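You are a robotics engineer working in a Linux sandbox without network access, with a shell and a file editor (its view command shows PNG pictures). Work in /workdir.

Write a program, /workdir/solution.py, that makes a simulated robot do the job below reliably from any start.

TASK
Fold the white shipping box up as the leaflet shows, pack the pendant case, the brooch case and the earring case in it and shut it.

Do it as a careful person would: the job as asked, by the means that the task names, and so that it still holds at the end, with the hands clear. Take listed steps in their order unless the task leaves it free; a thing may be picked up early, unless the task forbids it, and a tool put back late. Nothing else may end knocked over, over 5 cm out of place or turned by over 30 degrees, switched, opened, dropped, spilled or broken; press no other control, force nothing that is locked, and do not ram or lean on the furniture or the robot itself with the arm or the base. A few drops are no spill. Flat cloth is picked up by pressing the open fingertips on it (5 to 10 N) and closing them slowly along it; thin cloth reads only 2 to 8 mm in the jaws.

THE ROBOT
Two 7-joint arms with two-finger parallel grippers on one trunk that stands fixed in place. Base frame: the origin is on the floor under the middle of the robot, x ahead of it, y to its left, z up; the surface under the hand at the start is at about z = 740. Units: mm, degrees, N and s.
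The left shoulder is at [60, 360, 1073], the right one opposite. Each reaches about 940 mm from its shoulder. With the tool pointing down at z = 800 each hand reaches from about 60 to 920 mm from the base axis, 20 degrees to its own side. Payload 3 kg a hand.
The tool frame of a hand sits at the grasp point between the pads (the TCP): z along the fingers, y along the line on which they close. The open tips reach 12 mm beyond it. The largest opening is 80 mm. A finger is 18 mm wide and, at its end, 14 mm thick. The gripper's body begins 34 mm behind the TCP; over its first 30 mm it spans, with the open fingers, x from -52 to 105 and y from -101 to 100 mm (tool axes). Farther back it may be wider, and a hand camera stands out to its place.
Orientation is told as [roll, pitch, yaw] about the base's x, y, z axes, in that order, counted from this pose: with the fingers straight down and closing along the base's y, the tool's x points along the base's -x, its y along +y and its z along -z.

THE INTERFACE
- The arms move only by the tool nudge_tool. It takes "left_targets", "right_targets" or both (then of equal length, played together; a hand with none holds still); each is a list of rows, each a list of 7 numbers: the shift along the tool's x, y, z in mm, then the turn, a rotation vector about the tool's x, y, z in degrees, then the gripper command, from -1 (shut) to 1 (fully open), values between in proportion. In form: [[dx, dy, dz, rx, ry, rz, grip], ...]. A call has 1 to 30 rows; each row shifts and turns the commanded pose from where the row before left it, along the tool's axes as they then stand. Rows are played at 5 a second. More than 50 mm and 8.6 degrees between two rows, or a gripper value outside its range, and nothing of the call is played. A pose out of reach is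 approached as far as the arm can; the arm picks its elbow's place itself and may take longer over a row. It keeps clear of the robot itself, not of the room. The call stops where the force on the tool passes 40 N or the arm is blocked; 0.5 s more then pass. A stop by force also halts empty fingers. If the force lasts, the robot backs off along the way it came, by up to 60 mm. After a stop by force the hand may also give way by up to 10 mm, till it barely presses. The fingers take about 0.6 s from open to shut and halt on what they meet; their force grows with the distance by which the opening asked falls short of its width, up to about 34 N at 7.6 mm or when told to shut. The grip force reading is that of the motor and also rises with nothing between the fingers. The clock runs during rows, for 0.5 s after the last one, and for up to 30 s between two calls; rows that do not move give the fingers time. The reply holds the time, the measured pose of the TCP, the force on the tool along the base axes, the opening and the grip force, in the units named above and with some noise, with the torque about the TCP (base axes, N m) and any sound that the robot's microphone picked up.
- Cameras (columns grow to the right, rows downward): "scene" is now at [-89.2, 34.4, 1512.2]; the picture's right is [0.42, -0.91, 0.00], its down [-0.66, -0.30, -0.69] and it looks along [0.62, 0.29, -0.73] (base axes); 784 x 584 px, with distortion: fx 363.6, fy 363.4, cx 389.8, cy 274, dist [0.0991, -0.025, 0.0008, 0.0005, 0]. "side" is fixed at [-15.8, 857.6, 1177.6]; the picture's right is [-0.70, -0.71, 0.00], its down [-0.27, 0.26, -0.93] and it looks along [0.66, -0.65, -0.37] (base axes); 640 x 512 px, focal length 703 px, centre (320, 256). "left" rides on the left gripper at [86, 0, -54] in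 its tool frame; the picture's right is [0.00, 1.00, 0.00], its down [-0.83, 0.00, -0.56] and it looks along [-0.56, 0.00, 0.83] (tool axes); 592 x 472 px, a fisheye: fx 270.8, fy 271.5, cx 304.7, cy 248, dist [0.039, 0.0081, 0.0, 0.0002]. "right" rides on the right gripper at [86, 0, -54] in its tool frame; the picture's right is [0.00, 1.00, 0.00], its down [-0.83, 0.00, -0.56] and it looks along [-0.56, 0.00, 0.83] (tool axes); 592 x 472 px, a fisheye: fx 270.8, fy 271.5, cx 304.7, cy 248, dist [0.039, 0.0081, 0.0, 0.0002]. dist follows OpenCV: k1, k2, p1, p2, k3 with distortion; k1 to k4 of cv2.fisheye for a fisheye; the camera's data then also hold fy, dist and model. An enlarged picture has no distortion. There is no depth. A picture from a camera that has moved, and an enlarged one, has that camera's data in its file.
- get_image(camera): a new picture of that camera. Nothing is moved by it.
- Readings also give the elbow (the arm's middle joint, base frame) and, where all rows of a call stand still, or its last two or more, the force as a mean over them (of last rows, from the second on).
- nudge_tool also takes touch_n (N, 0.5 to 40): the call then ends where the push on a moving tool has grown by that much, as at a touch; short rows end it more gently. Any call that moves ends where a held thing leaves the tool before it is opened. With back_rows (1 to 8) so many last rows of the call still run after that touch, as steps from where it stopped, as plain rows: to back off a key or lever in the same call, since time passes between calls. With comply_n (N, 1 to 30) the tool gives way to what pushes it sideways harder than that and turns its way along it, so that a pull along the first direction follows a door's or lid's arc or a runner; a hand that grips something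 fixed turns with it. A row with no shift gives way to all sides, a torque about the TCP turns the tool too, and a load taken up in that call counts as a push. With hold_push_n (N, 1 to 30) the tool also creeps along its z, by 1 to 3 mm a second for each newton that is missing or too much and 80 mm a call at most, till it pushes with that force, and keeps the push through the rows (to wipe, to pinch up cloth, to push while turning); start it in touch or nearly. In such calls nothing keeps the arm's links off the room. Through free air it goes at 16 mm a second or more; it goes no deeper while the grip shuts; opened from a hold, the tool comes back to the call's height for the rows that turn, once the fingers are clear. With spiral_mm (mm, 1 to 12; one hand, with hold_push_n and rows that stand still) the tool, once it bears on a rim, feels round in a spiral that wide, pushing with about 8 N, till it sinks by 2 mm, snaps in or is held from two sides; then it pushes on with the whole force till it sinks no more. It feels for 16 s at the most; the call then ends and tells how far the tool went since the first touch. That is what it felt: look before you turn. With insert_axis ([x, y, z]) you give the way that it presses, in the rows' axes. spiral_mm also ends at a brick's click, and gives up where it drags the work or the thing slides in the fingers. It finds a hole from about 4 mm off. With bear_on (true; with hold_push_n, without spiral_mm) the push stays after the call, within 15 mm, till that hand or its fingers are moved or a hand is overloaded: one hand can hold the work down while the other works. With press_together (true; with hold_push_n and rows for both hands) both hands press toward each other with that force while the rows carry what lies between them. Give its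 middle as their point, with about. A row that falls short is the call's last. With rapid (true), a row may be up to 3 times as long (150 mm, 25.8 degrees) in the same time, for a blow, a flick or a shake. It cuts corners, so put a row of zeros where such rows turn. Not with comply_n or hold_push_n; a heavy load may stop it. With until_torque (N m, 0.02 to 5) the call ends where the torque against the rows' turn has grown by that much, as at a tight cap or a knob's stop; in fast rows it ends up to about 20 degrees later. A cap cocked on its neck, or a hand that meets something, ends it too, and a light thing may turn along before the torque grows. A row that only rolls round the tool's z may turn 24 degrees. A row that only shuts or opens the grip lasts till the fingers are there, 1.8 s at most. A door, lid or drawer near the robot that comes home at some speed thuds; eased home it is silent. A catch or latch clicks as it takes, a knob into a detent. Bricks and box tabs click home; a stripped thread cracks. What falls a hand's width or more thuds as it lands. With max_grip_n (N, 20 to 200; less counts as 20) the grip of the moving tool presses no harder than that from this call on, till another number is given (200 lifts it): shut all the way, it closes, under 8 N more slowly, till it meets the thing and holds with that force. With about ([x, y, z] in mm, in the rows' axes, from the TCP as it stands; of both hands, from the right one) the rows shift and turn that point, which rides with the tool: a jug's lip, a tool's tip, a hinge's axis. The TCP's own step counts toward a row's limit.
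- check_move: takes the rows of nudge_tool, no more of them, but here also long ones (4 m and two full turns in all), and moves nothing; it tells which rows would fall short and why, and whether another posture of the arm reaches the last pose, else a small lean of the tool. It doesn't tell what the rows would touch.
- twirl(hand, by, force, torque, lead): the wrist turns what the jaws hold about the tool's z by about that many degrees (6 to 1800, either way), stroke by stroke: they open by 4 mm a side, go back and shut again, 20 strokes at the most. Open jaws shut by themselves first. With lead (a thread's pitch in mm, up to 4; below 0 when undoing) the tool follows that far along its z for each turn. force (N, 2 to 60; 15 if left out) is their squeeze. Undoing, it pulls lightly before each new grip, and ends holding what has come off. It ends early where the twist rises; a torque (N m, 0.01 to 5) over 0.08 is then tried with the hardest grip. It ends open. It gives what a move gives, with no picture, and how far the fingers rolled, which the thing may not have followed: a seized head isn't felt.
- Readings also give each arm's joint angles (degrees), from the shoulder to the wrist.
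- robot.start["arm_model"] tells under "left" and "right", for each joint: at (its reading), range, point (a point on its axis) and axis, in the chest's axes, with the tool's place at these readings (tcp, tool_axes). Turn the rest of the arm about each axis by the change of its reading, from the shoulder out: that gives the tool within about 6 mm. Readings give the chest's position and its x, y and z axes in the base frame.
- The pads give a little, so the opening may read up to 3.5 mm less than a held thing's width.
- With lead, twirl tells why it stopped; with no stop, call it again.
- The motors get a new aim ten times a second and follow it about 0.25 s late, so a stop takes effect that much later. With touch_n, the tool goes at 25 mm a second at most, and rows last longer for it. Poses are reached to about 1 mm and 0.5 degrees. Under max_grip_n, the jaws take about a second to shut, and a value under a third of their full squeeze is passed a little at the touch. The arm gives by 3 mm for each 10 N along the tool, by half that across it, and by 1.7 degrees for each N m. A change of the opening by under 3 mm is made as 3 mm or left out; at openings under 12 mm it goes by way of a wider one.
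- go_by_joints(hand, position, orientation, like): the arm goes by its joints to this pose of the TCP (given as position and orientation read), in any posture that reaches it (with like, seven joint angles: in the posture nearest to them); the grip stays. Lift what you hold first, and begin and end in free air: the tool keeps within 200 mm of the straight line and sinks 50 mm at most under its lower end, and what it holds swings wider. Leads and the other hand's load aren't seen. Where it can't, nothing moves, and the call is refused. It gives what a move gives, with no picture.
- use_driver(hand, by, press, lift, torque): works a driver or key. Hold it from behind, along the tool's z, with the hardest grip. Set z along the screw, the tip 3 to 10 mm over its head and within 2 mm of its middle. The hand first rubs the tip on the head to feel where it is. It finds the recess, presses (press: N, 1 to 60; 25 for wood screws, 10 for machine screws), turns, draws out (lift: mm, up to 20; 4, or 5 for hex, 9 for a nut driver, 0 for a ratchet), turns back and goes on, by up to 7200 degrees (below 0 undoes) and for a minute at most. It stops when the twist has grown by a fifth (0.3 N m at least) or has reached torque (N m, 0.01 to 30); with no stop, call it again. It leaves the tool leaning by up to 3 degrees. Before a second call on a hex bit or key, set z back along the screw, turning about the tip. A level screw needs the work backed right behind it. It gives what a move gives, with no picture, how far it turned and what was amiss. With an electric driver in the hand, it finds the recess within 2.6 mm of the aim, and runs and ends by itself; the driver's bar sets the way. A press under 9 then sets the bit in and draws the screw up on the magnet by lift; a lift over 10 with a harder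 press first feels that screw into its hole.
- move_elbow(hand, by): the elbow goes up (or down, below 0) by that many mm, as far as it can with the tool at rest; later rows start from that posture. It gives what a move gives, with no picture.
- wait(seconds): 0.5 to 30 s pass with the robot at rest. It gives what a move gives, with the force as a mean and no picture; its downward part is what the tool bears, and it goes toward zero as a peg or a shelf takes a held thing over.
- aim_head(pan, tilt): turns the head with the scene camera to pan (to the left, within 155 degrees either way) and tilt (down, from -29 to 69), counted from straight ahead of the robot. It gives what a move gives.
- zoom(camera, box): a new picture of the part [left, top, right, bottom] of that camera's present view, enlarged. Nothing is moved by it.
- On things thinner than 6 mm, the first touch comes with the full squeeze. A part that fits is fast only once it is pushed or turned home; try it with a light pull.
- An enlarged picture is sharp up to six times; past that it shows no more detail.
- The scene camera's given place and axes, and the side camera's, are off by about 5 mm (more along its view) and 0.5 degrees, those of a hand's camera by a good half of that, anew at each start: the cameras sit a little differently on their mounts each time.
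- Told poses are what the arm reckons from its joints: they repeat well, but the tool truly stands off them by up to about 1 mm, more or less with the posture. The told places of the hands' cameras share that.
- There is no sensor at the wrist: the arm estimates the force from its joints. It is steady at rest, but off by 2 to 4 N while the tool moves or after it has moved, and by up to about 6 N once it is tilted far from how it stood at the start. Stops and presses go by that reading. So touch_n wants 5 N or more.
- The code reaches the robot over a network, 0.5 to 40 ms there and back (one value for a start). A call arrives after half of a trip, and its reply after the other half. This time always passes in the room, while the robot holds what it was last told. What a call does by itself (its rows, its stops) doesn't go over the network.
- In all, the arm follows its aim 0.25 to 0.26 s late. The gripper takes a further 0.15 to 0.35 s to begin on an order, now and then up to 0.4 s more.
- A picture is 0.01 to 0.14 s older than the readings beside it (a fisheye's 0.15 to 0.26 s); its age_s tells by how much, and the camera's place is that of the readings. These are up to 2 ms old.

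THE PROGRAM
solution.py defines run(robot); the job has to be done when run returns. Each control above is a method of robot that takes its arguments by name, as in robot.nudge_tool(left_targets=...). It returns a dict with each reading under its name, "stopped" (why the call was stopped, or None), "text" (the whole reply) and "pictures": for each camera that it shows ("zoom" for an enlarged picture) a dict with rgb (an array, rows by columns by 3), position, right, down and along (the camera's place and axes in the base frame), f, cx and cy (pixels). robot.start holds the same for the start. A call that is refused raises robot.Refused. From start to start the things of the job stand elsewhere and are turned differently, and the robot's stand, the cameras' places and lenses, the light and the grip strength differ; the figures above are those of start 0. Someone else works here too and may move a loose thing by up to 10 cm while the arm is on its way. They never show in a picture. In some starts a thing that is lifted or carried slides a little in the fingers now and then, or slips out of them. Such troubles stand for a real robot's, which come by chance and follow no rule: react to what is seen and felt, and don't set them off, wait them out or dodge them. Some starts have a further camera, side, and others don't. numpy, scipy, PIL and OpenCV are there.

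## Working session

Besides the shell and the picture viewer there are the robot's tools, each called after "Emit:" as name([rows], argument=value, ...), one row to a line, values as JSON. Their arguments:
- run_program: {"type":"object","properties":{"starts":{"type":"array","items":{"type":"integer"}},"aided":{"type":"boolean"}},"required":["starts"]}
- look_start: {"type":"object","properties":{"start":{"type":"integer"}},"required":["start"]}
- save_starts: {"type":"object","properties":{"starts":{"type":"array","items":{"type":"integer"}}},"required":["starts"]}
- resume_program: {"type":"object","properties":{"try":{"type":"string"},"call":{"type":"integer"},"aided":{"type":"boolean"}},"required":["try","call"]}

Start 0 reads:
t: 0.0
left_position: [436.5, 442.2, 1035.2]
left_orientation: [0.0, 0.0, 0.0]
left_contact_force: [0.0, 0.0, 0.0]
left_wrist_torque: [0.0, 0.0, 0.0]
left_grip_width: 80.0
left_grip_force: 0.2
left_joint angles: [-14.6, -26.2, 2.3, 150.8, 1.2, 55.3, -13.3]
left_elbow: [-2.1, 339.9, 1393.0]
right_position: [544.9, -6.6, 1024.9]
right_orientation: [0.0, 0.0, 0.1]
right_contact_force: [0.0, 0.0, 0.0]
right_wrist_torque: [0.0, 0.0, 0.0]
right_grip_width: 80.0
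right_grip_force: 0.2
right_joint angles: [31.0, 11.3, 5.3, 110.9, -1.3, 57.8, 36.9]
right_elbow: [178.1, -280.2, 1367.0]
chest position: [-0.1, -0.0, 1073.0]
chest axes: [[1.0, 0.0004, 0.0], [-0.0004, 1.0, 0.0], [0.0, 0.0, 1.0]]
head pan, tilt: [24.7, 46.6]
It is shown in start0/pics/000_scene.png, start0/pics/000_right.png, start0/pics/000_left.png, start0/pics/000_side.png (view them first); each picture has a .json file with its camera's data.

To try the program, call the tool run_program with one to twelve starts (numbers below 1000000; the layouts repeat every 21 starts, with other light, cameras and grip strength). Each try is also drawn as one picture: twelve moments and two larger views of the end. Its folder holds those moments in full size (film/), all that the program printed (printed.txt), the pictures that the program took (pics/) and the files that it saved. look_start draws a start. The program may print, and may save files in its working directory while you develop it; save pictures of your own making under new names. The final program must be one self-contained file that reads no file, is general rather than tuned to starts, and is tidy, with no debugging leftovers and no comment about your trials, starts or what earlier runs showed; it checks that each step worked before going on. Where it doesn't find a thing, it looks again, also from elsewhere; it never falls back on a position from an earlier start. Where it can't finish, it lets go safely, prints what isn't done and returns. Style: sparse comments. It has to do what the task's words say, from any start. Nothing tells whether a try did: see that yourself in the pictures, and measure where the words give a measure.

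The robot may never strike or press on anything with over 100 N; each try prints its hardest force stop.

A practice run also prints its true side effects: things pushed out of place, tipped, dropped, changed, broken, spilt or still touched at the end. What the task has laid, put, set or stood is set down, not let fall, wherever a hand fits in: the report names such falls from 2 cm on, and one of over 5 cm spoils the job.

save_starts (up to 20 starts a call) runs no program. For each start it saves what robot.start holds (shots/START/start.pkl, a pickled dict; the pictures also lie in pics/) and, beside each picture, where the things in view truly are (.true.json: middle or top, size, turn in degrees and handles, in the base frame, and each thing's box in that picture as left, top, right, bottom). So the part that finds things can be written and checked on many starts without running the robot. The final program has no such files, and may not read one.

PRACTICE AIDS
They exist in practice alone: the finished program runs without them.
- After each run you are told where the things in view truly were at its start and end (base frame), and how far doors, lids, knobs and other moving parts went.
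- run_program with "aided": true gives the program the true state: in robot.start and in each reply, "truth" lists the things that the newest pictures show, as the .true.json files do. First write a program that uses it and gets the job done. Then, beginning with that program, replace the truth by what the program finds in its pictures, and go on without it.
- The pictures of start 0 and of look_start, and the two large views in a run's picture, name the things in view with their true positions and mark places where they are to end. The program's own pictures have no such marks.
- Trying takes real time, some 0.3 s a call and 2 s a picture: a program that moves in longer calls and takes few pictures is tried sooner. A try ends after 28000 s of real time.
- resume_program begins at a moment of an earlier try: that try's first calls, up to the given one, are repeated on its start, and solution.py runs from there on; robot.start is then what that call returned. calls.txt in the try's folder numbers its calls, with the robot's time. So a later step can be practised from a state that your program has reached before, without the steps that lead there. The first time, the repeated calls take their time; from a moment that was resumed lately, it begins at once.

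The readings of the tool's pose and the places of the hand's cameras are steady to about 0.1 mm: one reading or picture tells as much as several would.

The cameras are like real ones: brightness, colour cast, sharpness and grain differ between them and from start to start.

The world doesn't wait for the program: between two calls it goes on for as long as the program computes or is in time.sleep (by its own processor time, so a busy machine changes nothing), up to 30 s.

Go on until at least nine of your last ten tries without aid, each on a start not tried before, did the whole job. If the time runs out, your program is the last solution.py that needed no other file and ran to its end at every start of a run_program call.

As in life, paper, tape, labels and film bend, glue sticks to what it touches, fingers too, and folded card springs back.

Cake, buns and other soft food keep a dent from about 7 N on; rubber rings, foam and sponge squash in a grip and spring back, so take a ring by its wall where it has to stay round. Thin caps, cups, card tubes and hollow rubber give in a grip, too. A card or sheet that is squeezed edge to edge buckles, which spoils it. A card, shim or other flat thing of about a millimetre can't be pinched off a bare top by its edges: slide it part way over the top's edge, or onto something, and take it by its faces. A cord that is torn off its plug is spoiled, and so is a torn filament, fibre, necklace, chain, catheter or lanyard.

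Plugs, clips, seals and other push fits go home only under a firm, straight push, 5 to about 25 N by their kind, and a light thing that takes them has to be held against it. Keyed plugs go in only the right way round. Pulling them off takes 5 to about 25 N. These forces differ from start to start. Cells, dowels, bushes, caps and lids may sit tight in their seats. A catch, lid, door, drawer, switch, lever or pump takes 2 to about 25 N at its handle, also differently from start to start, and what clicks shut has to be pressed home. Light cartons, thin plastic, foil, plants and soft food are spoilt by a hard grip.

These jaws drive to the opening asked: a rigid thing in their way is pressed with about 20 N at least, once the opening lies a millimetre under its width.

```bash
cd /workdir; ls -laR . | head -50; cat start0/pics/*.json; nproc; free -g; python3 -c "import cv2, scipy, numpy; print(cv2.__version__, scipy.__version__, numpy.__version__)"; python3 --version
```

```text
.:
total 16
drwxr-xr-x  4 agent agent 4096 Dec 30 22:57 .
drwxr-xr-x 22 root  root  4096 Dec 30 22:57 ..
drwxr-xr-x  2 agent agent 4096 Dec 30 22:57 pics
drwxr-xr-x  3 agent agent 4096 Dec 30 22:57 start0

./pics:
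total 8
drwxr-xr-x 2 agent agent 4096 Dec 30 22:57 .
drwxr-xr-x 4 agent agent 4096 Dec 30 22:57 ..

./start0:
total 12
drwxr-xr-x 3 agent agent 4096 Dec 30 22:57 .
drwxr-xr-x 4 agent agent 4096 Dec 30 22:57 ..
drwxr-xr-x 2 agent agent 4096 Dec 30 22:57 pics

./start0/pics:
total 1772
drwxr-xr-x 2 agent agent   4096 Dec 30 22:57 .
drwxr-xr-x 3 agent agent   4096 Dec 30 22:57 ..
-rw-r--r-- 1 agent agent    264 Jan  1  1970 000_left.json
-rw-r--r-- 1 agent agent 328440 Jan  1  1970 000_left.png
-rw-r--r-- 1 agent agent    263 Jan  1  1970 000_right.json
-rw-r--r-- 1 agent agent 370580 Jan  1  1970 000_right.png
-rw-r--r-- 1 agent agent    271 Jan  1  1970 000_scene.json
-rw-r--r-- 1 agent agent 587541 Jan  1  1970 000_scene.png
-rw-r--r-- 1 agent agent    197 Jan  1  1970 000_side.json
-rw-r--r-- 1 agent agent 495208 Jan  1  1970 000_side.png
{"position": [350.3, 442.3, 1089.5], "right": [-0.0013, 1.0, 0.0008], "down": [0.8274, 0.0006, 0.5615], "along": [0.5615, 0.0014, -0.8274], "f": 270.8, "cx": 304.7, "cy": 248.0, "fy": 271.5, "dist": [0.039, 0.0081, 0.0, 0.0002], "model": "fisheye", "age_s": 0.235}{"position": [458.5, -7.4, 1078.8], "right": [-0.0022, 1.0, 0.0004], "down": [0.8268, 0.0015, 0.5626], "along": [0.5626, 0.0016, -0.8268], "f": 270.8, "cx": 304.7, "cy": 248.0, "fy": 271.5, "dist": [0.039, 0.0081, 0.0, 0.0002], "model": "fisheye", "age_s": 0.181}{"position": [-89.2, 34.4, 1512.2], "right": [0.4187, -0.9081, 0.0], "down": [-0.6602, -0.3044, -0.6867], "along": [0.6236, 0.2875, -0.727], "f": 363.6, "cx": 389.8, "cy": 274.0, "fy": 363.4, "dist": [0.0991, -0.025, 0.0008, 0.0005, 0], "model": "radial", "age_s": 0.034}{"position": [-15.8, 857.6, 1177.6], "right": [-0.7017, -0.7125, 0.0], "down": [-0.2667, 0.2626, -0.9273], "along": [0.6607, -0.6507, -0.3742], "f": 703.4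, "cx": 320.0, "cy": 256.0, "age_s": 0.037}2
               total        used        free      shared  buff/cache   available
Mem:               3           0           3           0           0           3
Swap:              0           0           0
4.12.0 1.16.1 2.3.5
Python 3.13.15
```

View /workdir/start0/pics/000_scene.png

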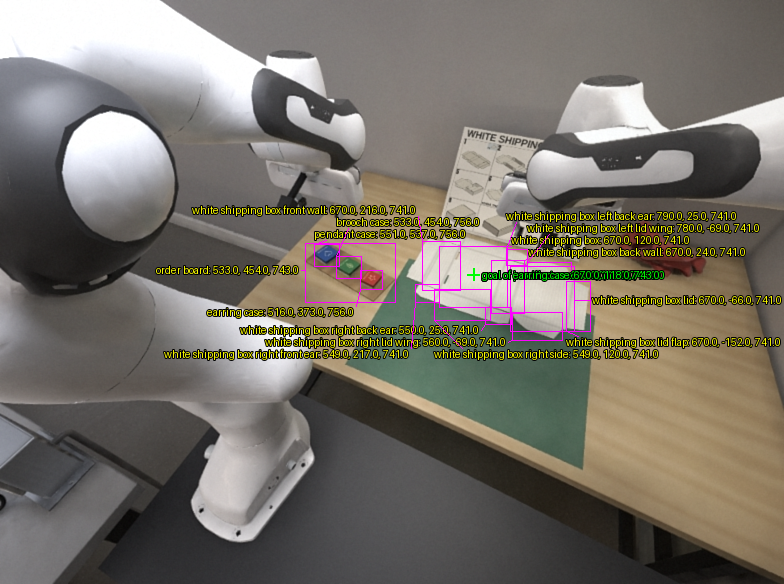

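View /workdir/start0/pics/000_right.png

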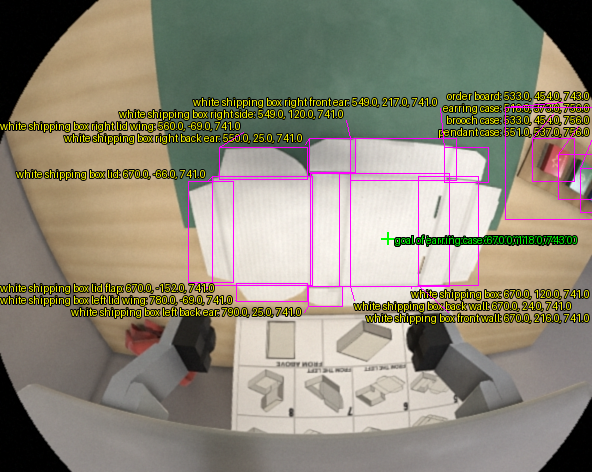

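View /workdir/start0/pics/000_left.png

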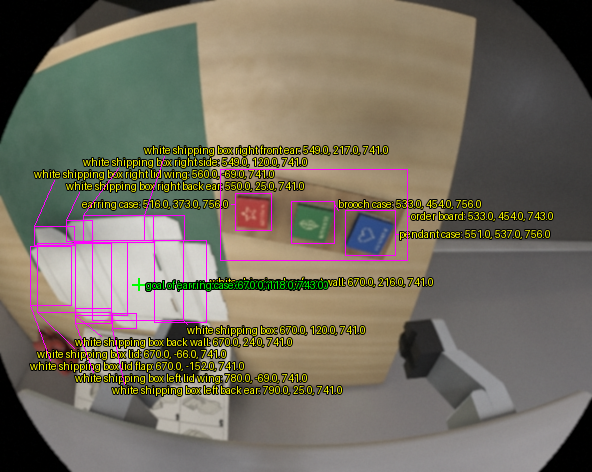

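View /workdir/start0/pics/000_side.png

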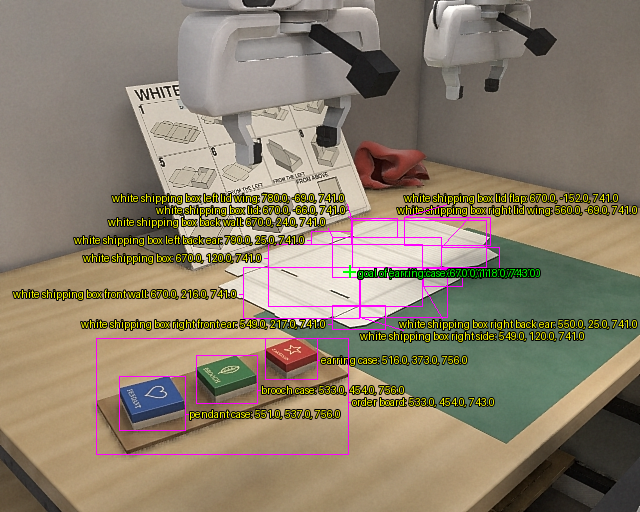

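Emit:
save_starts(starts=[0,1,2,3,4,5,6,7,8,9,10,11,12,13,14,15,16,17,18,19])

```text
shots/0: start.pkl, pics/000_scene.true.json, pics/000_right.true.json, pics/000_left.true.json, pics/000_side.true.json
shots/1: start.pkl, pics/000_scene.true.json, pics/000_right.true.json, pics/000_left.true.json, pics/000_side.true.json
shots/2: start.pkl, pics/000_scene.true.json, pics/000_right.true.json, pics/000_left.true.json, pics/000_side.true.json
shots/3: start.pkl, pics/000_scene.true.json, pics/000_right.true.json, pics/000_left.true.json, pics/000_side.true.json
shots/4: start.pkl, pics/000_scene.true.json, pics/000_right.true.json, pics/000_left.true.json, pics/000_side.true.json
shots/5: start.pkl, pics/000_scene.true.json, pics/000_right.true.json, pics/000_left.true.json, pics/000_side.true.json
shots/6: start.pkl, pics/000_scene.true.json, pics/000_right.true.json, pics/000_left.true.json, pics/000_side.true.json
shots/7: start.pkl, pics/000_scene.true.json, pics/000_right.true.json, pics/000_left.true.json, pics/000_side.true.json
shots/8: start.pkl, pics/000_scene.true.json, pics/000_right.true.json, pics/000_left.true.json, pics/000_side.true.json
shots/9: start.pkl, pics/000_scene.true.json, pics/000_right.true.json, pics/000_left.true.json, pics/000_side.true.json
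shots/10: start.pkl, pics/000_scene.true.json, pics/000_right.true.json, pics/000_left.true.json, pics/000_side.true.json
shots/11: start.pkl, pics/000_scene.true.json, pics/000_right.true.json, pics/000_left.true.json, pics/000_side.true.json
shots/12: start.pkl, pics/000_scene.true.json, pics/000_right.true.json, pics/000_left.true.json, pics/000_side.true.json
shots/13: start.pkl, pics/000_scene.true.json, pics/000_right.true.json, pics/000_left.true.json, pics/000_side.true.json
shots/14: start.pkl, pics/000_scene.true.json, pics/000_right.true.json, pics/000_left.true.json, pics/000_side.true.json
shots/15: start.pkl, pics/000_scene.true.json, pics/000_right.true.json, pics/000_left.true.json, pics/000_side.true.json
shots/16: start.pkl, pics/000_scene.true.json, pics/000_right.true.json, pics/000_left.true.json, pics/000_side.true.json
shots/17: start.pkl, pics/000_scene.true.json, pics/000_right.true.json, pics/000_left.true.json, pics/000_side.true.json
shots/18: start.pkl, pics/000_scene.true.json, pics/000_right.true.json, pics/000_left.true.json, pics/000_side.true.json
shots/19: start.pkl, pics/000_scene.true.json, pics/000_right.true.json, pics/000_left.true.json, pics/000_side.true.json
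```

Emit:
save_starts(starts=[20])

```text
shots/20: start.pkl, pics/000_scene.true.json, pics/000_right.true.json, pics/000_left.true.json, pics/000_side.true.json
```

```bash
cd /workdir; ls shots/0 shots/0/pics; cat shots/0/pics/000_right.true.json; echo; python3 -c "
import pickle
d=pickle.load(open('shots/0/start.pkl','rb'))
for k,v in d.items():
    if k=='pictures':
        for c,p in v.items(): print(c,{a:(b if a!='rgb' else b.shape) for a,b in p.items()})
    else: print(k,':',v)
"
```

```text
shots/0:
pics
start.pkl

shots/0/pics:
000_left.json
000_left.png
000_left.true.json
000_right.json
000_right.png
000_right.true.json
000_scene.json
000_scene.png
000_scene.true.json
000_side.json
000_side.png
000_side.true.json
{"time_s": 0.0, "things": [{"name": "white shipping box", "centre": [670.0, 120.0, 741.0], "size": [193.0, 143.0, 3.0], "yaw": -180.0, "tilt": 0, "foot_top_z": [740.0, 743.0], "box": [339, 173, 449, 286]}, {"name": "pendant case", "centre": [551.0, 537.0, 756.0], "size": [54.0, 54.0, 20.0], "yaw": 163.0, "tilt": 0, "foot_top_z": [746.0, 766.0], "box": [580, 168, 617, 212]}, {"name": "white shipping box inside", "top": [670.0, 118.0, 743.0], "size": [166.0, 106.0], "yaw": -180.0}, {"name": "brooch case", "centre": [533.0, 454.0, 756.0], "size": [50.0, 50.0, 20.0], "yaw": 168.0, "tilt": 0, "foot_top_z": [746.0, 766.0], "box": [558, 154, 599, 199]}, {"name": "earring case", "centre": [516.0, 373.0, 756.0], "size": [44.0, 44.0, 20.0], "yaw": 173.0, "tilt": 0, "foot_top_z": [746.0, 766.0], "box": [532, 138, 574, 181]}, {"name": "white shipping box right back ear", "centre": [550.0, 25.0, 741.0], "handles": [[554.0, 4.0, 741.0]], "moves": "turns", "axis": [-1.0, 0.0, 0.0], "pivot": [549.0, 52.0, 741.0], "now": 0.0, "shut_open": [90.0, 0.0], "box": [309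, 138, 355, 172]}, {"name": "white shipping box right lid wing", "centre": [560.0, -69.0, 741.0], "handles": [[546.0, -80.0, 741.0]], "moves": "turns", "axis": [0.0, 1.0, 0.0], "pivot": [578.0, -66.0, 741.0], "now": 0.0, "shut_open": [90.0, 0.0], "box": [219, 147, 307, 179]}, {"name": "order board", "centre": [533.0, 454.0, 743.0], "size": [100.0, 260.0, 6.0], "yaw": 168.0, "tilt": 0, "foot_top_z": [740.0, 746.0], "box": [505, 107, 620, 219]}, {"name": "white shipping box right side", "centre": [549.0, 120.0, 741.0], "moves": "turns", "axis": [0.0, 1.0, 0.0], "pivot": [573.0, 120.0, 741.0], "now": 0.0, "shut_open": [90.0, 0.0], "box": [350, 138, 456, 180]}, {"name": "white shipping box back wall", "centre": [670.0, 24.0, 741.0], "moves": "turns", "axis": [-1.0, 0.0, 0.0], "pivot": [670.0, 48.0, 741.0], "now": -0.0, "shut_open": [90.0, 0.0], "box": [310, 173, 350, 286]}, {"name": "white shipping box lid", "centre": [670.0, -66.0, 741.0], "moves": "turns", "axis": [-1.0, 0.0, 0.0], "pivot": [670.0, 0.0, 741.0], "now": 0.0, "shut_open": [90.0, 0.0], "box": [212, 176, 312, 285]}, {"name": "white shipping box lid flap", "centre": [670.0, -152.0, 741.0], "handles": [[670.0, -165.0, 741.0]], "moves": "turns", "axis": [-1.0, 0.0, 0.0], "pivot": [670.0, -133.0, 741.0], "now": 0.0, "shut_open": [90.0, 0.0], "box": [188, 181, 233, 282]}, {"name": "white shipping box right front ear", "centre": [549.0, 217.0, 741.0], "handles": [[554.0, 240.0, 741.0]], "moves": "turns", "axis": [1.0, 0.0, 0.0], "pivot": [549.0, 188.0, 741.0], "now": -0.0, "shut_open": [90.0, 0.0], "box": [444, 147, 488, 182]}, {"name": "white shipping box left lid wing", "centre": [780.0, -69.0, 741.0], "handles": [[794.0, -80.0, 741.0]], "moves": "turns", "axis": [0.0, -1.0, 0.0], "pivot": [762.0, -66.0, 741.0], "now":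 0.0, "shut_open": [90.0, 0.0], "box": [236, 283, 307, 301]}, {"name": "white shipping box left back ear", "centre": [790.0, 25.0, 741.0], "handles": [[781.0, 4.0, 741.0]], "moves": "turns", "axis": [-1.0, 0.0, 0.0], "pivot": [791.0, 52.0, 741.0], "now": 0.0, "shut_open": [90.0, 0.0], "box": [308, 286, 342, 306]}, {"name": "white shipping box front wall", "centre": [670.0, 216.0, 741.0], "moves": "turns", "axis": [1.0, 0.0, 0.0], "pivot": [670.0, 192.0, 741.0], "now": -0.0, "shut_open": [90.0, 0.0], "box": [418, 176, 478, 285]}]}
stopped : None
text : t: 0.0
left_position: [436.5, 442.2, 1035.2]
left_orientation: [0.0, 0.0, 0.0]
left_contact_force: [0.0, 0.0, 0.0]
left_wrist_torque: [0.0, 0.0, 0.0]
left_grip_width: 80.0
left_grip_force: 0.2
left_joint angles: [-14.6, -26.2, 2.3, 150.8, 1.2, 55.3, -13.3]
left_elbow: [-2.1, 339.9, 1393.0]
right_position: [544.9, -6.6, 1024.9]
right_orientation: [0.0, 0.0, 0.1]
right_contact_force: [0.0, 0.0, 0.0]
right_wrist_torque: [0.0, 0.0, 0.0]
right_grip_width: 80.0
right_grip_force: 0.2
right_joint angles: [31.0, 11.3, 5.3, 110.9, -1.3, 57.8, 36.9]
right_elbow: [178.1, -280.2, 1367.0]
chest position: [-0.1, -0.0, 1073.0]
chest axes: [[1.0, 0.0004, 0.0], [-0.0004, 1.0, 0.0], [0.0, 0.0, 1.0]]
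head pan, tilt: [24.7, 46.6]
t : 0.0
left_position : [436.5, 442.2, 1035.2]
left_orientation : [0.0, 0.0, 0.0]
left_contact_force : [0.0, 0.0, 0.0]
left_wrist_torque : [0.0, 0.0, 0.0]
left_grip_width : 80.0
left_grip_force : 0.2
left_joint angles : [-14.6, -26.2, 2.3, 150.8, 1.2, 55.3, -13.3]
left_elbow : [-2.1, 339.9, 1393.0]
right_position : [544.9, -6.6, 1024.9]
right_orientation : [0.0, 0.0, 0.1]
right_contact_force : [0.0, 0.0, 0.0]
right_wrist_torque : [0.0, 0.0, 0.0]
right_grip_width : 80.0
right_grip_force : 0.2
right_joint angles : [31.0, 11.3, 5.3, 110.9, -1.3, 57.8, 36.9]
right_elbow : [178.1, -280.2, 1367.0]
chest position : [-0.1, -0.0, 1073.0]
chest axes : [[1.0, 0.0004, 0.0], [-0.0004, 1.0, 0.0], [0.0, 0.0, 1.0]]
head pan, tilt : [24.7, 46.6]
scene {'position': array([ -89.2,   34.4, 1512.2]), 'right': array([ 0.4187, -0.9081,  0.    ]), 'down': array([-0.6602, -0.3044, -0.6867]), 'along': array([ 0.6236,  0.2875, -0.727 ]), 'f': 363.6, 'cx': 389.8, 'cy': 274.0, 'fy': 363.4, 'dist': array([ 0.0991, -0.025 ,  0.0008,  0.0005,  0.    ]), 'model': 'radial', 'age_s': 0.034, 'rgb': (584, 784, 3)}
right {'position': array([ 458.5,   -7.4, 1078.8]), 'right': array([-2.2e-03,  1.0e+00,  4.0e-04]), 'down': array([0.8268, 0.0015, 0.5626]), 'along': array([ 0.5626,  0.0016, -0.8268]), 'f': 270.8, 'cx': 304.7, 'cy': 248.0, 'fy': 271.5, 'dist': array([0.039 , 0.0081, 0.    , 0.0002]), 'model': 'fisheye', 'age_s': 0.181, 'rgb': (472, 592, 3)}
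left {'position': array([ 350.3,  442.3, 1089.5]), 'right': array([-1.3e-03,  1.0e+00,  8.0e-04]), 'down': array([8.274e-01, 6.000e-04, 5.615e-01]), 'along': array([ 0.5615,  0.0014, -0.8274]), 'f': 270.8, 'cx': 304.7, 'cy': 248.0, 'fy': 271.5, 'dist': array([0.039 , 0.0081, 0.    , 0.0002]), 'model': 'fisheye', 'age_s': 0.235, 'rgb': (472, 592, 3)}
side {'position': array([ -15.8,  857.6, 1177.6]), 'right': array([-0.7017, -0.7125,  0.    ]), 'down': array([-0.2667,  0.2626, -0.9273]), 'along': array([ 0.6607, -0.6507, -0.3742]), 'f': 703.4, 'cx': 320.0, 'cy': 256.0, 'age_s': 0.037, 'rgb': (512, 640, 3)}
arm_model : {'left': {'at': [-14.65, -26.15, 2.32, 150.84, 1.2, 55.33, -13.27], 'range': [[-164.0, 164.0], [-99.0, 99.0], [-164.0, 164.0], [6.0, 174.0], [-164.0, 164.0], [-33.0, 179.0], [-209.0, 119.0]], 'point': [[60.0, 360.0, 0.0], [60.0, 360.0, 0.0], [-74.7, 324.8, 283.7], [-2.3, 340.3, 320.0], [351.1, 421.8, 169.2], [351.1, 421.8, 169.2], [436.7, 442.0, 62.1]], 'axis': [[0.0, 0.0, -1.0], [-0.2529, 0.9675, 0.0], [0.4264, 0.1115, -0.8976], [-0.2175, 0.9759, 0.0178], [-0.8002, -0.1888, 0.5693], [-0.2292, 0.9734, 0.0007], [0.0007, -0.0005, 1.0]], 'slides': [False, False, False, False, False, False, False], 'tcp': [436.6, 442.1, -37.9], 'tool_axes': [[-1.0, 0.0004, 0.0007], [0.0004, 1.0, 0.0005], [-0.0007, 0.0005, -1.0]]}, 'right': {'at': [31.01, 11.34, 5.35, 110.9, -1.25, 57.79, 36.88], 'range': [[-164.0, 164.0], [-99.0, 99.0], [-164.0, 164.0], [6.0, 174.0], [-164.0, 164.0], [-33.0, 179.0], [-209.0, 119.0]], 'point': [[60.0, -360.0, 0.0], [60.0, -360.0, 0.0], [113.3, -328.0, 309.8], [178.3, -279.9, 293.7], [474.4, -59.8, 158.9], [474.4, -59.8, 158.9], [544.8, -6.9, 52.0]], 'axis': [[0.0, 0.0, 1.0], [-0.5152, 0.8571, 0.0], [0.1686, 0.1013, 0.9805], [-0.5912, 0.8063, 0.0183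], [0.6767, 0.5083, -0.5326], [-0.6007, 0.7995, -0.0002], [0.0004, 0.0001, -1.0]], 'slides': [False, False, False, False, False, False, False], 'tcp': [544.8, -6.9, -48.0], 'tool_axes': [[-1.0, -0.0007, -0.0004], [-0.0007, 1.0, 0.0001], [0.0004, 0.0001, -1.0]]}}
```

```bash
cd /workdir; python3 -c "
import json,glob,pickle
for s in range(21):
    th={}
    for f in glob.glob(f'shots/{s}/pics/*.true.json'):
        for t in json.load(open(f))['things']: th[t['name']]=t
    d=pickle.load(open(f'shots/{s}/start.pkl','rb'))
    print(s, list(d['pictures']), d['left_position'],d['right_position'],d['left_orientation'],d['right_orientation'],d['chest position'],d['head pan, tilt'])
    for n in th:
        if 'size' in th[n] and 'centre' in th[n]: print('    ',n,th[n]['centre'],th[n]['size'],th[n]['yaw'])
"
python3 -c "
import json,glob
th={}
for f in glob.glob('shots/0/pics/*.true.json'):
    for t in json.load(open(f))['things']: th[t['name']]=t
for n,t in th.items(): t.pop('box',None); print(t)
"
```

```text
0 ['scene', 'right', 'left', 'side'] [436.5, 442.2, 1035.2] [544.9, -6.6, 1024.9] [0.0, 0.0, 0.0] [0.0, 0.0, 0.1] [-0.1, -0.0, 1073.0] [24.7, 46.6]
     white shipping box [670.0, 120.0, 741.0] [193.0, 143.0, 3.0] -180.0
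     pendant case [551.0, 537.0, 756.0] [54.0, 54.0, 20.0] 163.0
     brooch case [533.0, 454.0, 756.0] [50.0, 50.0, 20.0] 168.0
     earring case [516.0, 373.0, 756.0] [44.0, 44.0, 20.0] 173.0
     order board [533.0, 454.0, 743.0] [100.0, 260.0, 6.0] 168.0
1 ['scene', 'right', 'left', 'side'] [431.7, 367.6, 1066.7] [599.8, 27.5, 1039.7] [0.0, 0.0, 0.0] [0.0, 0.0, 0.0] [0.0, 0.0, 1073.1] [24.2, 46.9]
     white shipping box [670.0, 120.0, 741.0] [193.0, 143.0, 3.0] -180.0
     pendant case [622.0, 509.0, 756.0] [54.0, 54.0, 20.0] -140.0
     brooch case [682.0, 449.0, 756.0] [50.0, 50.0, 20.0] -135.0
     earring case [742.0, 391.0, 756.0] [44.0, 44.0, 20.0] -130.0
2 ['scene', 'right', 'left', 'side'] [439.9, 439.7, 999.7] [484.2, 37.3, 1038.5] [0.0, -0.1, 0.0] [0.0, 0.0, 0.0] [0.0, -0.0, 1073.0] [15.9, 45.5]
     white shipping box [620.0, 120.0, 741.0] [193.0, 143.0, 3.0] -180.0
     pendant case [561.0, 415.0, 756.0] [54.0, 54.0, 20.0] -69.0
     brooch case [637.0, 452.0, 756.0] [50.0, 50.0, 20.0] -64.0
     earring case [712.0, 489.0, 756.0] [44.0, 44.0, 20.0] -59.0
     order board [637.0, 452.0, 743.0] [100.0, 260.0, 6.0] -64.0
3 ['scene', 'right', 'left', 'side'] [375.1, 481.9, 1027.9] [516.0, -24.6, 1073.9] [0.0, -0.1, 0.0] [0.0, -0.1, 0.0] [-0.2, 0.1, 1073.1] [14.2, 46.5]
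     white shipping box [670.0, 120.0, 741.0] [193.0, 143.0, 3.0] -180.0
     pendant case [506.0, 445.0, 756.0] [54.0, 54.0, 20.0] -104.0
     brooch case [590.0, 432.0, 756.0] [50.0, 50.0, 20.0] -99.0
     earring case [672.0, 420.0, 756.0] [44.0, 44.0, 20.0] -94.0
     order board [590.0, 432.0, 743.0] [100.0, 260.0, 6.0] -99.0
4 ['scene', 'right', 'left', 'side'] [396.9, 392.3, 983.5] [408.1, 34.8, 1053.6] [0.0, 0.0, 0.0] [-0.1, 0.0, 0.1] [-0.0, -0.1, 1073.0] [23.9, 47.0]
     white shipping box [620.0, 120.0, 741.0] [193.0, 143.0, 3.0] -180.0
     pendant case [630.0, 396.0, 756.0] [54.0, 54.0, 20.0] 47.0
     brooch case [563.0, 448.0, 756.0] [50.0, 50.0, 20.0] 53.0
     earring case [497.0, 498.0, 756.0] [44.0, 44.0, 20.0] 58.0
     order board [563.0, 448.0, 743.0] [100.0, 260.0, 6.0] 53.0
5 ['scene', 'right', 'left', 'side'] [431.1, 515.2, 994.0] [484.5, 24.4, 1013.5] [0.0, 0.0, 0.0] [0.0, 0.0, 0.0] [0.0, 0.0, 1073.1] [22.1, 45.4]
     white shipping box [670.0, 120.0, 741.0] [193.0, 143.0, 3.0] -180.0
     pendant case [596.0, 363.0, 756.0] [54.0, 54.0, 20.0] -15.0
     brooch case [610.0, 447.0, 756.0] [50.0, 50.0, 20.0] -10.0
     earring case [624.0, 529.0, 756.0] [44.0, 44.0, 20.0] -5.0
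     order board [610.0, 447.0, 743.0] [100.0, 260.0, 6.0] -10.0
6 ['scene', 'right', 'left', 'side'] [485.1, 403.3, 1073.5] [563.1, 34.9, 1078.2] [0.0, 0.0, 0.0] [0.0, 0.0, 0.0] [0.1, 0.0, 1073.1] [12.0, 44.1]
     white shipping box [670.0, 120.0, 741.0] [193.0, 143.0, 3.0] -180.0
     pendant case [628.0, 403.0, 756.0] [54.0, 54.0, 20.0] -86.0
     brooch case [712.0, 417.0, 756.0] [50.0, 50.0, 20.0] -80.0
     earring case [794.0, 431.0, 756.0] [44.0, 44.0, 20.0] -75.0
     order board [712.0, 417.0, 743.0] [100.0, 260.0, 6.0] -80.0
7 ['scene', 'right', 'left', 'side'] [412.7, 425.9, 1079.4] [643.5, 12.9, 1078.8] [0.0, 0.0, 0.0] [0.0, 0.0, 0.0] [-0.1, -0.1, 1073.0] [19.2, 43.8]
     white shipping box [670.0, 120.0, 741.0] [193.0, 143.0, 3.0] -180.0
     pendant case [589.0, 466.0, 756.0] [54.0, 54.0, 20.0] -105.0
     brooch case [673.0, 451.0, 756.0] [50.0, 50.0, 20.0] -100.0
     earring case [754.0, 437.0, 756.0] [44.0, 44.0, 20.0] -95.0
     box leaflet [930.0, 60.0, 873.0] [420.0, 193.0, 265.0] -90.0
8 ['scene', 'right', 'left', 'side'] [396.1, 399.1, 995.2] [532.4, 20.1, 1061.5] [0.0, 0.0, 0.0] [0.0, 0.0, 0.0] [-0.1, 0.1, 1073.0] [20.8, 44.2]
     white shipping box [670.0, 120.0, 741.0] [193.0, 143.0, 3.0] -180.0
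     pendant case [597.0, 485.0, 756.0] [54.0, 54.0, 20.0] -117.0
     brooch case [675.0, 453.0, 756.0] [50.0, 50.0, 20.0] -112.0
     earring case [753.0, 422.0, 756.0] [44.0, 44.0, 20.0] -107.0
     order board [675.0, 453.0, 743.0] [100.0, 260.0, 6.0] -112.0
9 ['scene', 'right', 'left', 'side'] [442.8, 388.6, 1025.8] [600.3, 34.9, 1053.8] [0.0, 0.0, 0.0] [0.0, 0.0, 0.0] [0.1, 0.1, 1073.2] [15.9, 46.6]
     white shipping box [620.0, 120.0, 741.0] [193.0, 143.0, 3.0] -180.0
     pendant case [505.0, 385.0, 756.0] [54.0, 54.0, 20.0] -76.0
     brooch case [585.0, 412.0, 756.0] [50.0, 50.0, 20.0] -71.0
     earring case [664.0, 439.0, 756.0] [44.0, 44.0, 20.0] -66.0
     order board [585.0, 412.0, 743.0] [100.0, 260.0, 6.0] -71.0
10 ['scene', 'right', 'left', 'side'] [442.7, 505.2, 979.9] [539.7, 17.8, 1067.4] [0.0, 0.0, 0.0] [-0.1, 0.1, 0.2] [-0.1, 0.2, 1073.0] [18.9, 45.8]
     white shipping box [620.0, 120.0, 741.0] [193.0, 143.0, 3.0] -180.0
     pendant case [500.0, 424.0, 756.0] [54.0, 54.0, 20.0] -95.0
     brooch case [585.0, 423.0, 756.0] [50.0, 50.0, 20.0] -90.0
     earring case [668.0, 423.0, 756.0] [44.0, 44.0, 20.0] -85.0
     order board [585.0, 423.0, 743.0] [100.0, 260.0, 6.0] -90.0
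11 ['scene', 'right', 'left', 'side'] [371.5, 458.5, 1062.2] [484.1, 38.8, 1028.4] [0.0, 0.0, 0.0] [-0.1, -0.1, 0.0] [-0.1, 0.3, 1073.1] [17.1, 44.1]
     white shipping box [670.0, 120.0, 741.0] [193.0, 143.0, 3.0] -180.0
     pendant case [618.0, 384.0, 756.0] [54.0, 54.0, 20.0] -44.0
     brooch case [671.0, 450.0, 756.0] [50.0, 50.0, 20.0] -39.0
     earring case [723.0, 515.0, 756.0] [44.0, 44.0, 20.0] -34.0
12 ['scene', 'right', 'left', 'side'] [349.2, 383.0, 1065.8] [483.1, 44.7, 1039.0] [0.0, 0.0, 0.0] [0.0, 0.0, 0.0] [0.2, 0.1, 1073.0] [22.4, 45.3]
     white shipping box [670.0, 120.0, 741.0] [193.0, 143.0, 3.0] -180.0
     pendant case [724.0, 416.0, 756.0] [54.0, 54.0, 20.0] 70.0
     brooch case [641.0, 438.0, 756.0] [50.0, 50.0, 20.0] 75.0
     earring case [561.0, 459.0, 756.0] [44.0, 44.0, 20.0] 80.0
13 ['scene', 'right', 'left', 'side'] [461.4, 427.5, 994.5] [409.1, -39.2, 1067.8] [0.0, 0.0, 0.1] [0.1, -0.1, 0.0] [-0.1, -0.2, 1073.0] [24.0, 46.8]
     white shipping box [620.0, 120.0, 741.0] [193.0, 143.0, 3.0] -180.0
     pendant case [761.0, 405.0, 756.0] [54.0, 54.0, 20.0] 64.0
     brooch case [682.0, 436.0, 756.0] [50.0, 50.0, 20.0] 69.0
     earring case [605.0, 466.0, 756.0] [44.0, 44.0, 20.0] 74.0
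     order board [682.0, 436.0, 743.0] [100.0, 260.0, 6.0] 69.0
14 ['scene', 'right', 'left', 'side'] [451.4, 491.5, 977.9] [522.3, 2.6, 1017.5] [0.0, 0.0, 0.1] [0.0, 0.0, 0.1] [-0.1, 0.1, 1072.9] [13.7, 46.2]
     white shipping box [620.0, 120.0, 741.0] [193.0, 143.0, 3.0] -180.0
     pendant case [508.0, 386.0, 756.0] [54.0, 54.0, 20.0] -67.0
     brooch case [583.0, 426.0, 756.0] [50.0, 50.0, 20.0] -62.0
     earring case [656.0, 466.0, 756.0] [44.0, 44.0, 20.0] -57.0
     order board [583.0, 426.0, 743.0] [100.0, 260.0, 6.0] -62.0
15 ['scene', 'right', 'left', 'side'] [458.6, 491.6, 1064.8] [481.0, 66.2, 1017.4] [0.0, 0.0, 0.0] [0.0, -0.1, 0.1] [-0.1, -0.2, 1073.0] [16.3, 46.9]
     white shipping box [670.0, 120.0, 741.0] [193.0, 143.0, 3.0] -180.0
     pendant case [588.0, 494.0, 756.0] [54.0, 54.0, 20.0] 119.0
     brooch case [518.0, 446.0, 756.0] [50.0, 50.0, 20.0] 124.0
     earring case [449.0, 399.0, 756.0] [44.0, 44.0, 20.0] 129.0
     order board [518.0, 446.0, 743.0] [100.0, 260.0, 6.0] 124.0
16 ['scene', 'right', 'left', 'side'] [396.9, 433.8, 1052.6] [597.4, 1.0, 997.9] [0.1, -0.1, -0.2] [0.0, 0.0, 0.0] [0.0, 0.1, 1073.1] [13.6, 46.2]
     white shipping box [670.0, 120.0, 741.0] [193.0, 143.0, 3.0] -180.0
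     pendant case [685.0, 406.0, 756.0] [54.0, 54.0, 20.0] 100.0
     brooch case [603.0, 384.0, 756.0] [50.0, 50.0, 20.0] 105.0
     earring case [523.0, 362.0, 756.0] [44.0, 44.0, 20.0] 110.0
17 ['scene', 'right', 'left', 'side'] [459.1, 473.7, 978.2] [587.0, -5.1, 1010.7] [0.0, 0.0, 0.0] [0.0, 0.0, 0.0] [0.1, 0.2, 1073.0] [19.4, 43.3]
     white shipping box [670.0, 120.0, 741.0] [193.0, 143.0, 3.0] -180.0
     pendant case [621.0, 415.0, 756.0] [54.0, 54.0, 20.0] -70.0
     brooch case [698.0, 451.0, 756.0] [50.0, 50.0, 20.0] -65.0
     earring case [773.0, 486.0, 756.0] [44.0, 44.0, 20.0] -60.0
     order board [698.0, 451.0, 743.0] [100.0, 260.0, 6.0] -65.0
18 ['scene', 'right', 'left', 'side'] [431.8, 492.4, 976.9] [597.8, 23.2, 1069.9] [0.0, 0.1, -0.1] [0.0, 0.0, 0.0] [0.1, 0.0, 1073.0] [11.0, 44.9]
     white shipping box [670.0, 120.0, 741.0] [193.0, 143.0, 3.0] -180.0
     pendant case [634.0, 399.0, 756.0] [54.0, 54.0, 20.0] -77.0
     brooch case [715.0, 425.0, 756.0] [50.0, 50.0, 20.0] -72.0
     earring case [794.0, 451.0, 756.0] [44.0, 44.0, 20.0] -67.0
     order board [715.0, 425.0, 743.0] [100.0, 260.0, 6.0] -72.0
19 ['scene', 'right', 'left', 'side'] [412.9, 331.5, 1003.9] [673.1, 18.4, 986.5] [0.0, 0.0, -0.1] [0.0, 0.0, 0.0] [-0.1, -0.0, 1072.9] [19.9, 45.6]
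     white shipping box [670.0, 120.0, 741.0] [193.0, 143.0, 3.0] -180.0
     pendant case [677.0, 381.0, 756.0] [54.0, 54.0, 20.0] 92.0
     brooch case [593.0, 370.0, 756.0] [50.0, 50.0, 20.0] 97.0
     earring case [510.0, 360.0, 756.0] [44.0, 44.0, 20.0] 102.0
     box leaflet [930.0, 60.0, 873.0] [420.0, 193.0, 265.0] -90.0
20 ['scene', 'right', 'left', 'side'] [413.8, 529.3, 993.1] [654.4, -2.7, 1017.0] [0.0, 0.0, 0.0] [0.0, 0.0, 0.0] [-0.1, -0.0, 1073.1] [29.5, 43.1]
     white shipping box [620.0, 120.0, 741.0] [193.0, 143.0, 3.0] -180.0
     pendant case [589.0, 495.0, 756.0] [54.0, 54.0, 20.0] 137.0
     brooch case [537.0, 428.0, 756.0] [50.0, 50.0, 20.0] 142.0
     earring case [486.0, 362.0, 756.0] [44.0, 44.0, 20.0] 147.0
     order board [537.0, 428.0, 743.0] [100.0, 260.0, 6.0] 142.0
     box leaflet [880.0, 60.0, 873.0] [420.0, 193.0, 265.0] -90.0
{'name': 'white shipping box', 'centre': [670.0, 120.0, 741.0], 'size': [193.0, 143.0, 3.0], 'yaw': -180.0, 'tilt': 0, 'foot_top_z': [740.0, 743.0]}
{'name': 'pendant case', 'centre': [551.0, 537.0, 756.0], 'size': [54.0, 54.0, 20.0], 'yaw': 163.0, 'tilt': 0, 'foot_top_z': [746.0, 766.0]}
{'name': 'white shipping box inside', 'top': [670.0, 118.0, 743.0], 'size': [166.0, 106.0], 'yaw': -180.0}
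{'name': 'brooch case', 'centre': [533.0, 454.0, 756.0], 'size': [50.0, 50.0, 20.0], 'yaw': 168.0, 'tilt': 0, 'foot_top_z': [746.0, 766.0]}
{'name': 'earring case', 'centre': [516.0, 373.0, 756.0], 'size': [44.0, 44.0, 20.0], 'yaw': 173.0, 'tilt': 0, 'foot_top_z': [746.0, 766.0]}
{'name': 'white shipping box right back ear', 'centre': [550.0, 25.0, 741.0], 'handles': [[554.0, 4.0, 741.0]], 'moves': 'turns', 'axis': [-1.0, 0.0, 0.0], 'pivot': [549.0, 52.0, 741.0], 'now': 0.0, 'shut_open': [90.0, 0.0]}
{'name': 'white shipping box right lid wing', 'centre': [560.0, -69.0, 741.0], 'handles': [[546.0, -80.0, 741.0]], 'moves': 'turns', 'axis': [0.0, 1.0, 0.0], 'pivot': [578.0, -66.0, 741.0], 'now': 0.0, 'shut_open': [90.0, 0.0]}
{'name': 'order board', 'centre': [533.0, 454.0, 743.0], 'size': [100.0, 260.0, 6.0], 'yaw': 168.0, 'tilt': 0, 'foot_top_z': [740.0, 746.0]}
{'name': 'white shipping box right side', 'centre': [549.0, 120.0, 741.0], 'moves': 'turns', 'axis': [0.0, 1.0, 0.0], 'pivot': [573.0, 120.0, 741.0], 'now': 0.0, 'shut_open': [90.0, 0.0]}
{'name': 'white shipping box back wall', 'centre': [670.0, 24.0, 741.0], 'moves': 'turns', 'axis': [-1.0, 0.0, 0.0], 'pivot': [670.0, 48.0, 741.0], 'now': -0.0, 'shut_open': [90.0, 0.0]}
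{'name': 'white shipping box lid', 'centre': [670.0, -66.0, 741.0], 'moves': 'turns', 'axis': [-1.0, 0.0, 0.0], 'pivot': [670.0, 0.0, 741.0], 'now': 0.0, 'shut_open': [90.0, 0.0]}
{'name': 'white shipping box lid flap', 'centre': [670.0, -152.0, 741.0], 'handles': [[670.0, -165.0, 741.0]], 'moves': 'turns', 'axis': [-1.0, 0.0, 0.0], 'pivot': [670.0, -133.0, 741.0], 'now': 0.0, 'shut_open': [90.0, 0.0]}
{'name': 'white shipping box right front ear', 'centre': [549.0, 217.0, 741.0], 'handles': [[554.0, 240.0, 741.0]], 'moves': 'turns', 'axis': [1.0, 0.0, 0.0], 'pivot': [549.0, 188.0, 741.0], 'now': -0.0, 'shut_open': [90.0, 0.0]}
{'name': 'white shipping box left lid wing', 'centre': [780.0, -69.0, 741.0], 'handles': [[794.0, -80.0, 741.0]], 'moves': 'turns', 'axis': [0.0, -1.0, 0.0], 'pivot': [762.0, -66.0, 741.0], 'now': 0.0, 'shut_open': [90.0, 0.0]}
{'name': 'white shipping box left back ear', 'centre': [790.0, 25.0, 741.0], 'handles': [[781.0, 4.0, 741.0]], 'moves': 'turns', 'axis': [-1.0, 0.0, 0.0], 'pivot': [791.0, 52.0, 741.0], 'now': 0.0, 'shut_open': [90.0, 0.0]}
{'name': 'white shipping box front wall', 'centre': [670.0, 216.0, 741.0], 'moves': 'turns', 'axis': [1.0, 0.0, 0.0], 'pivot': [670.0, 192.0, 741.0], 'now': -0.0, 'shut_open': [90.0, 0.0]}
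```

```bash
cd /workdir; mkdir -p v; python3 -c "
import cv2,numpy as np
ims=[cv2.resize(cv2.imread(f'shots/{s}/pics/000_scene.png'),(523,389),interpolation=cv2.INTER_AREA) for s in range(21)]
for i,im in enumerate(ims): cv2.putText(im,str(i),(10,30),0,1,(0,0,255),2)
cv2.imwrite('v/m1.png',np.vstack([np.hstack(ims[i:i+3]) for i in (0,3,6)]))
cv2.imwrite('v/m2.png',np.vstack([np.hstack(ims[i:i+3]) for i in (9,12,15,18)]))
"
```

```text
(no output)
```

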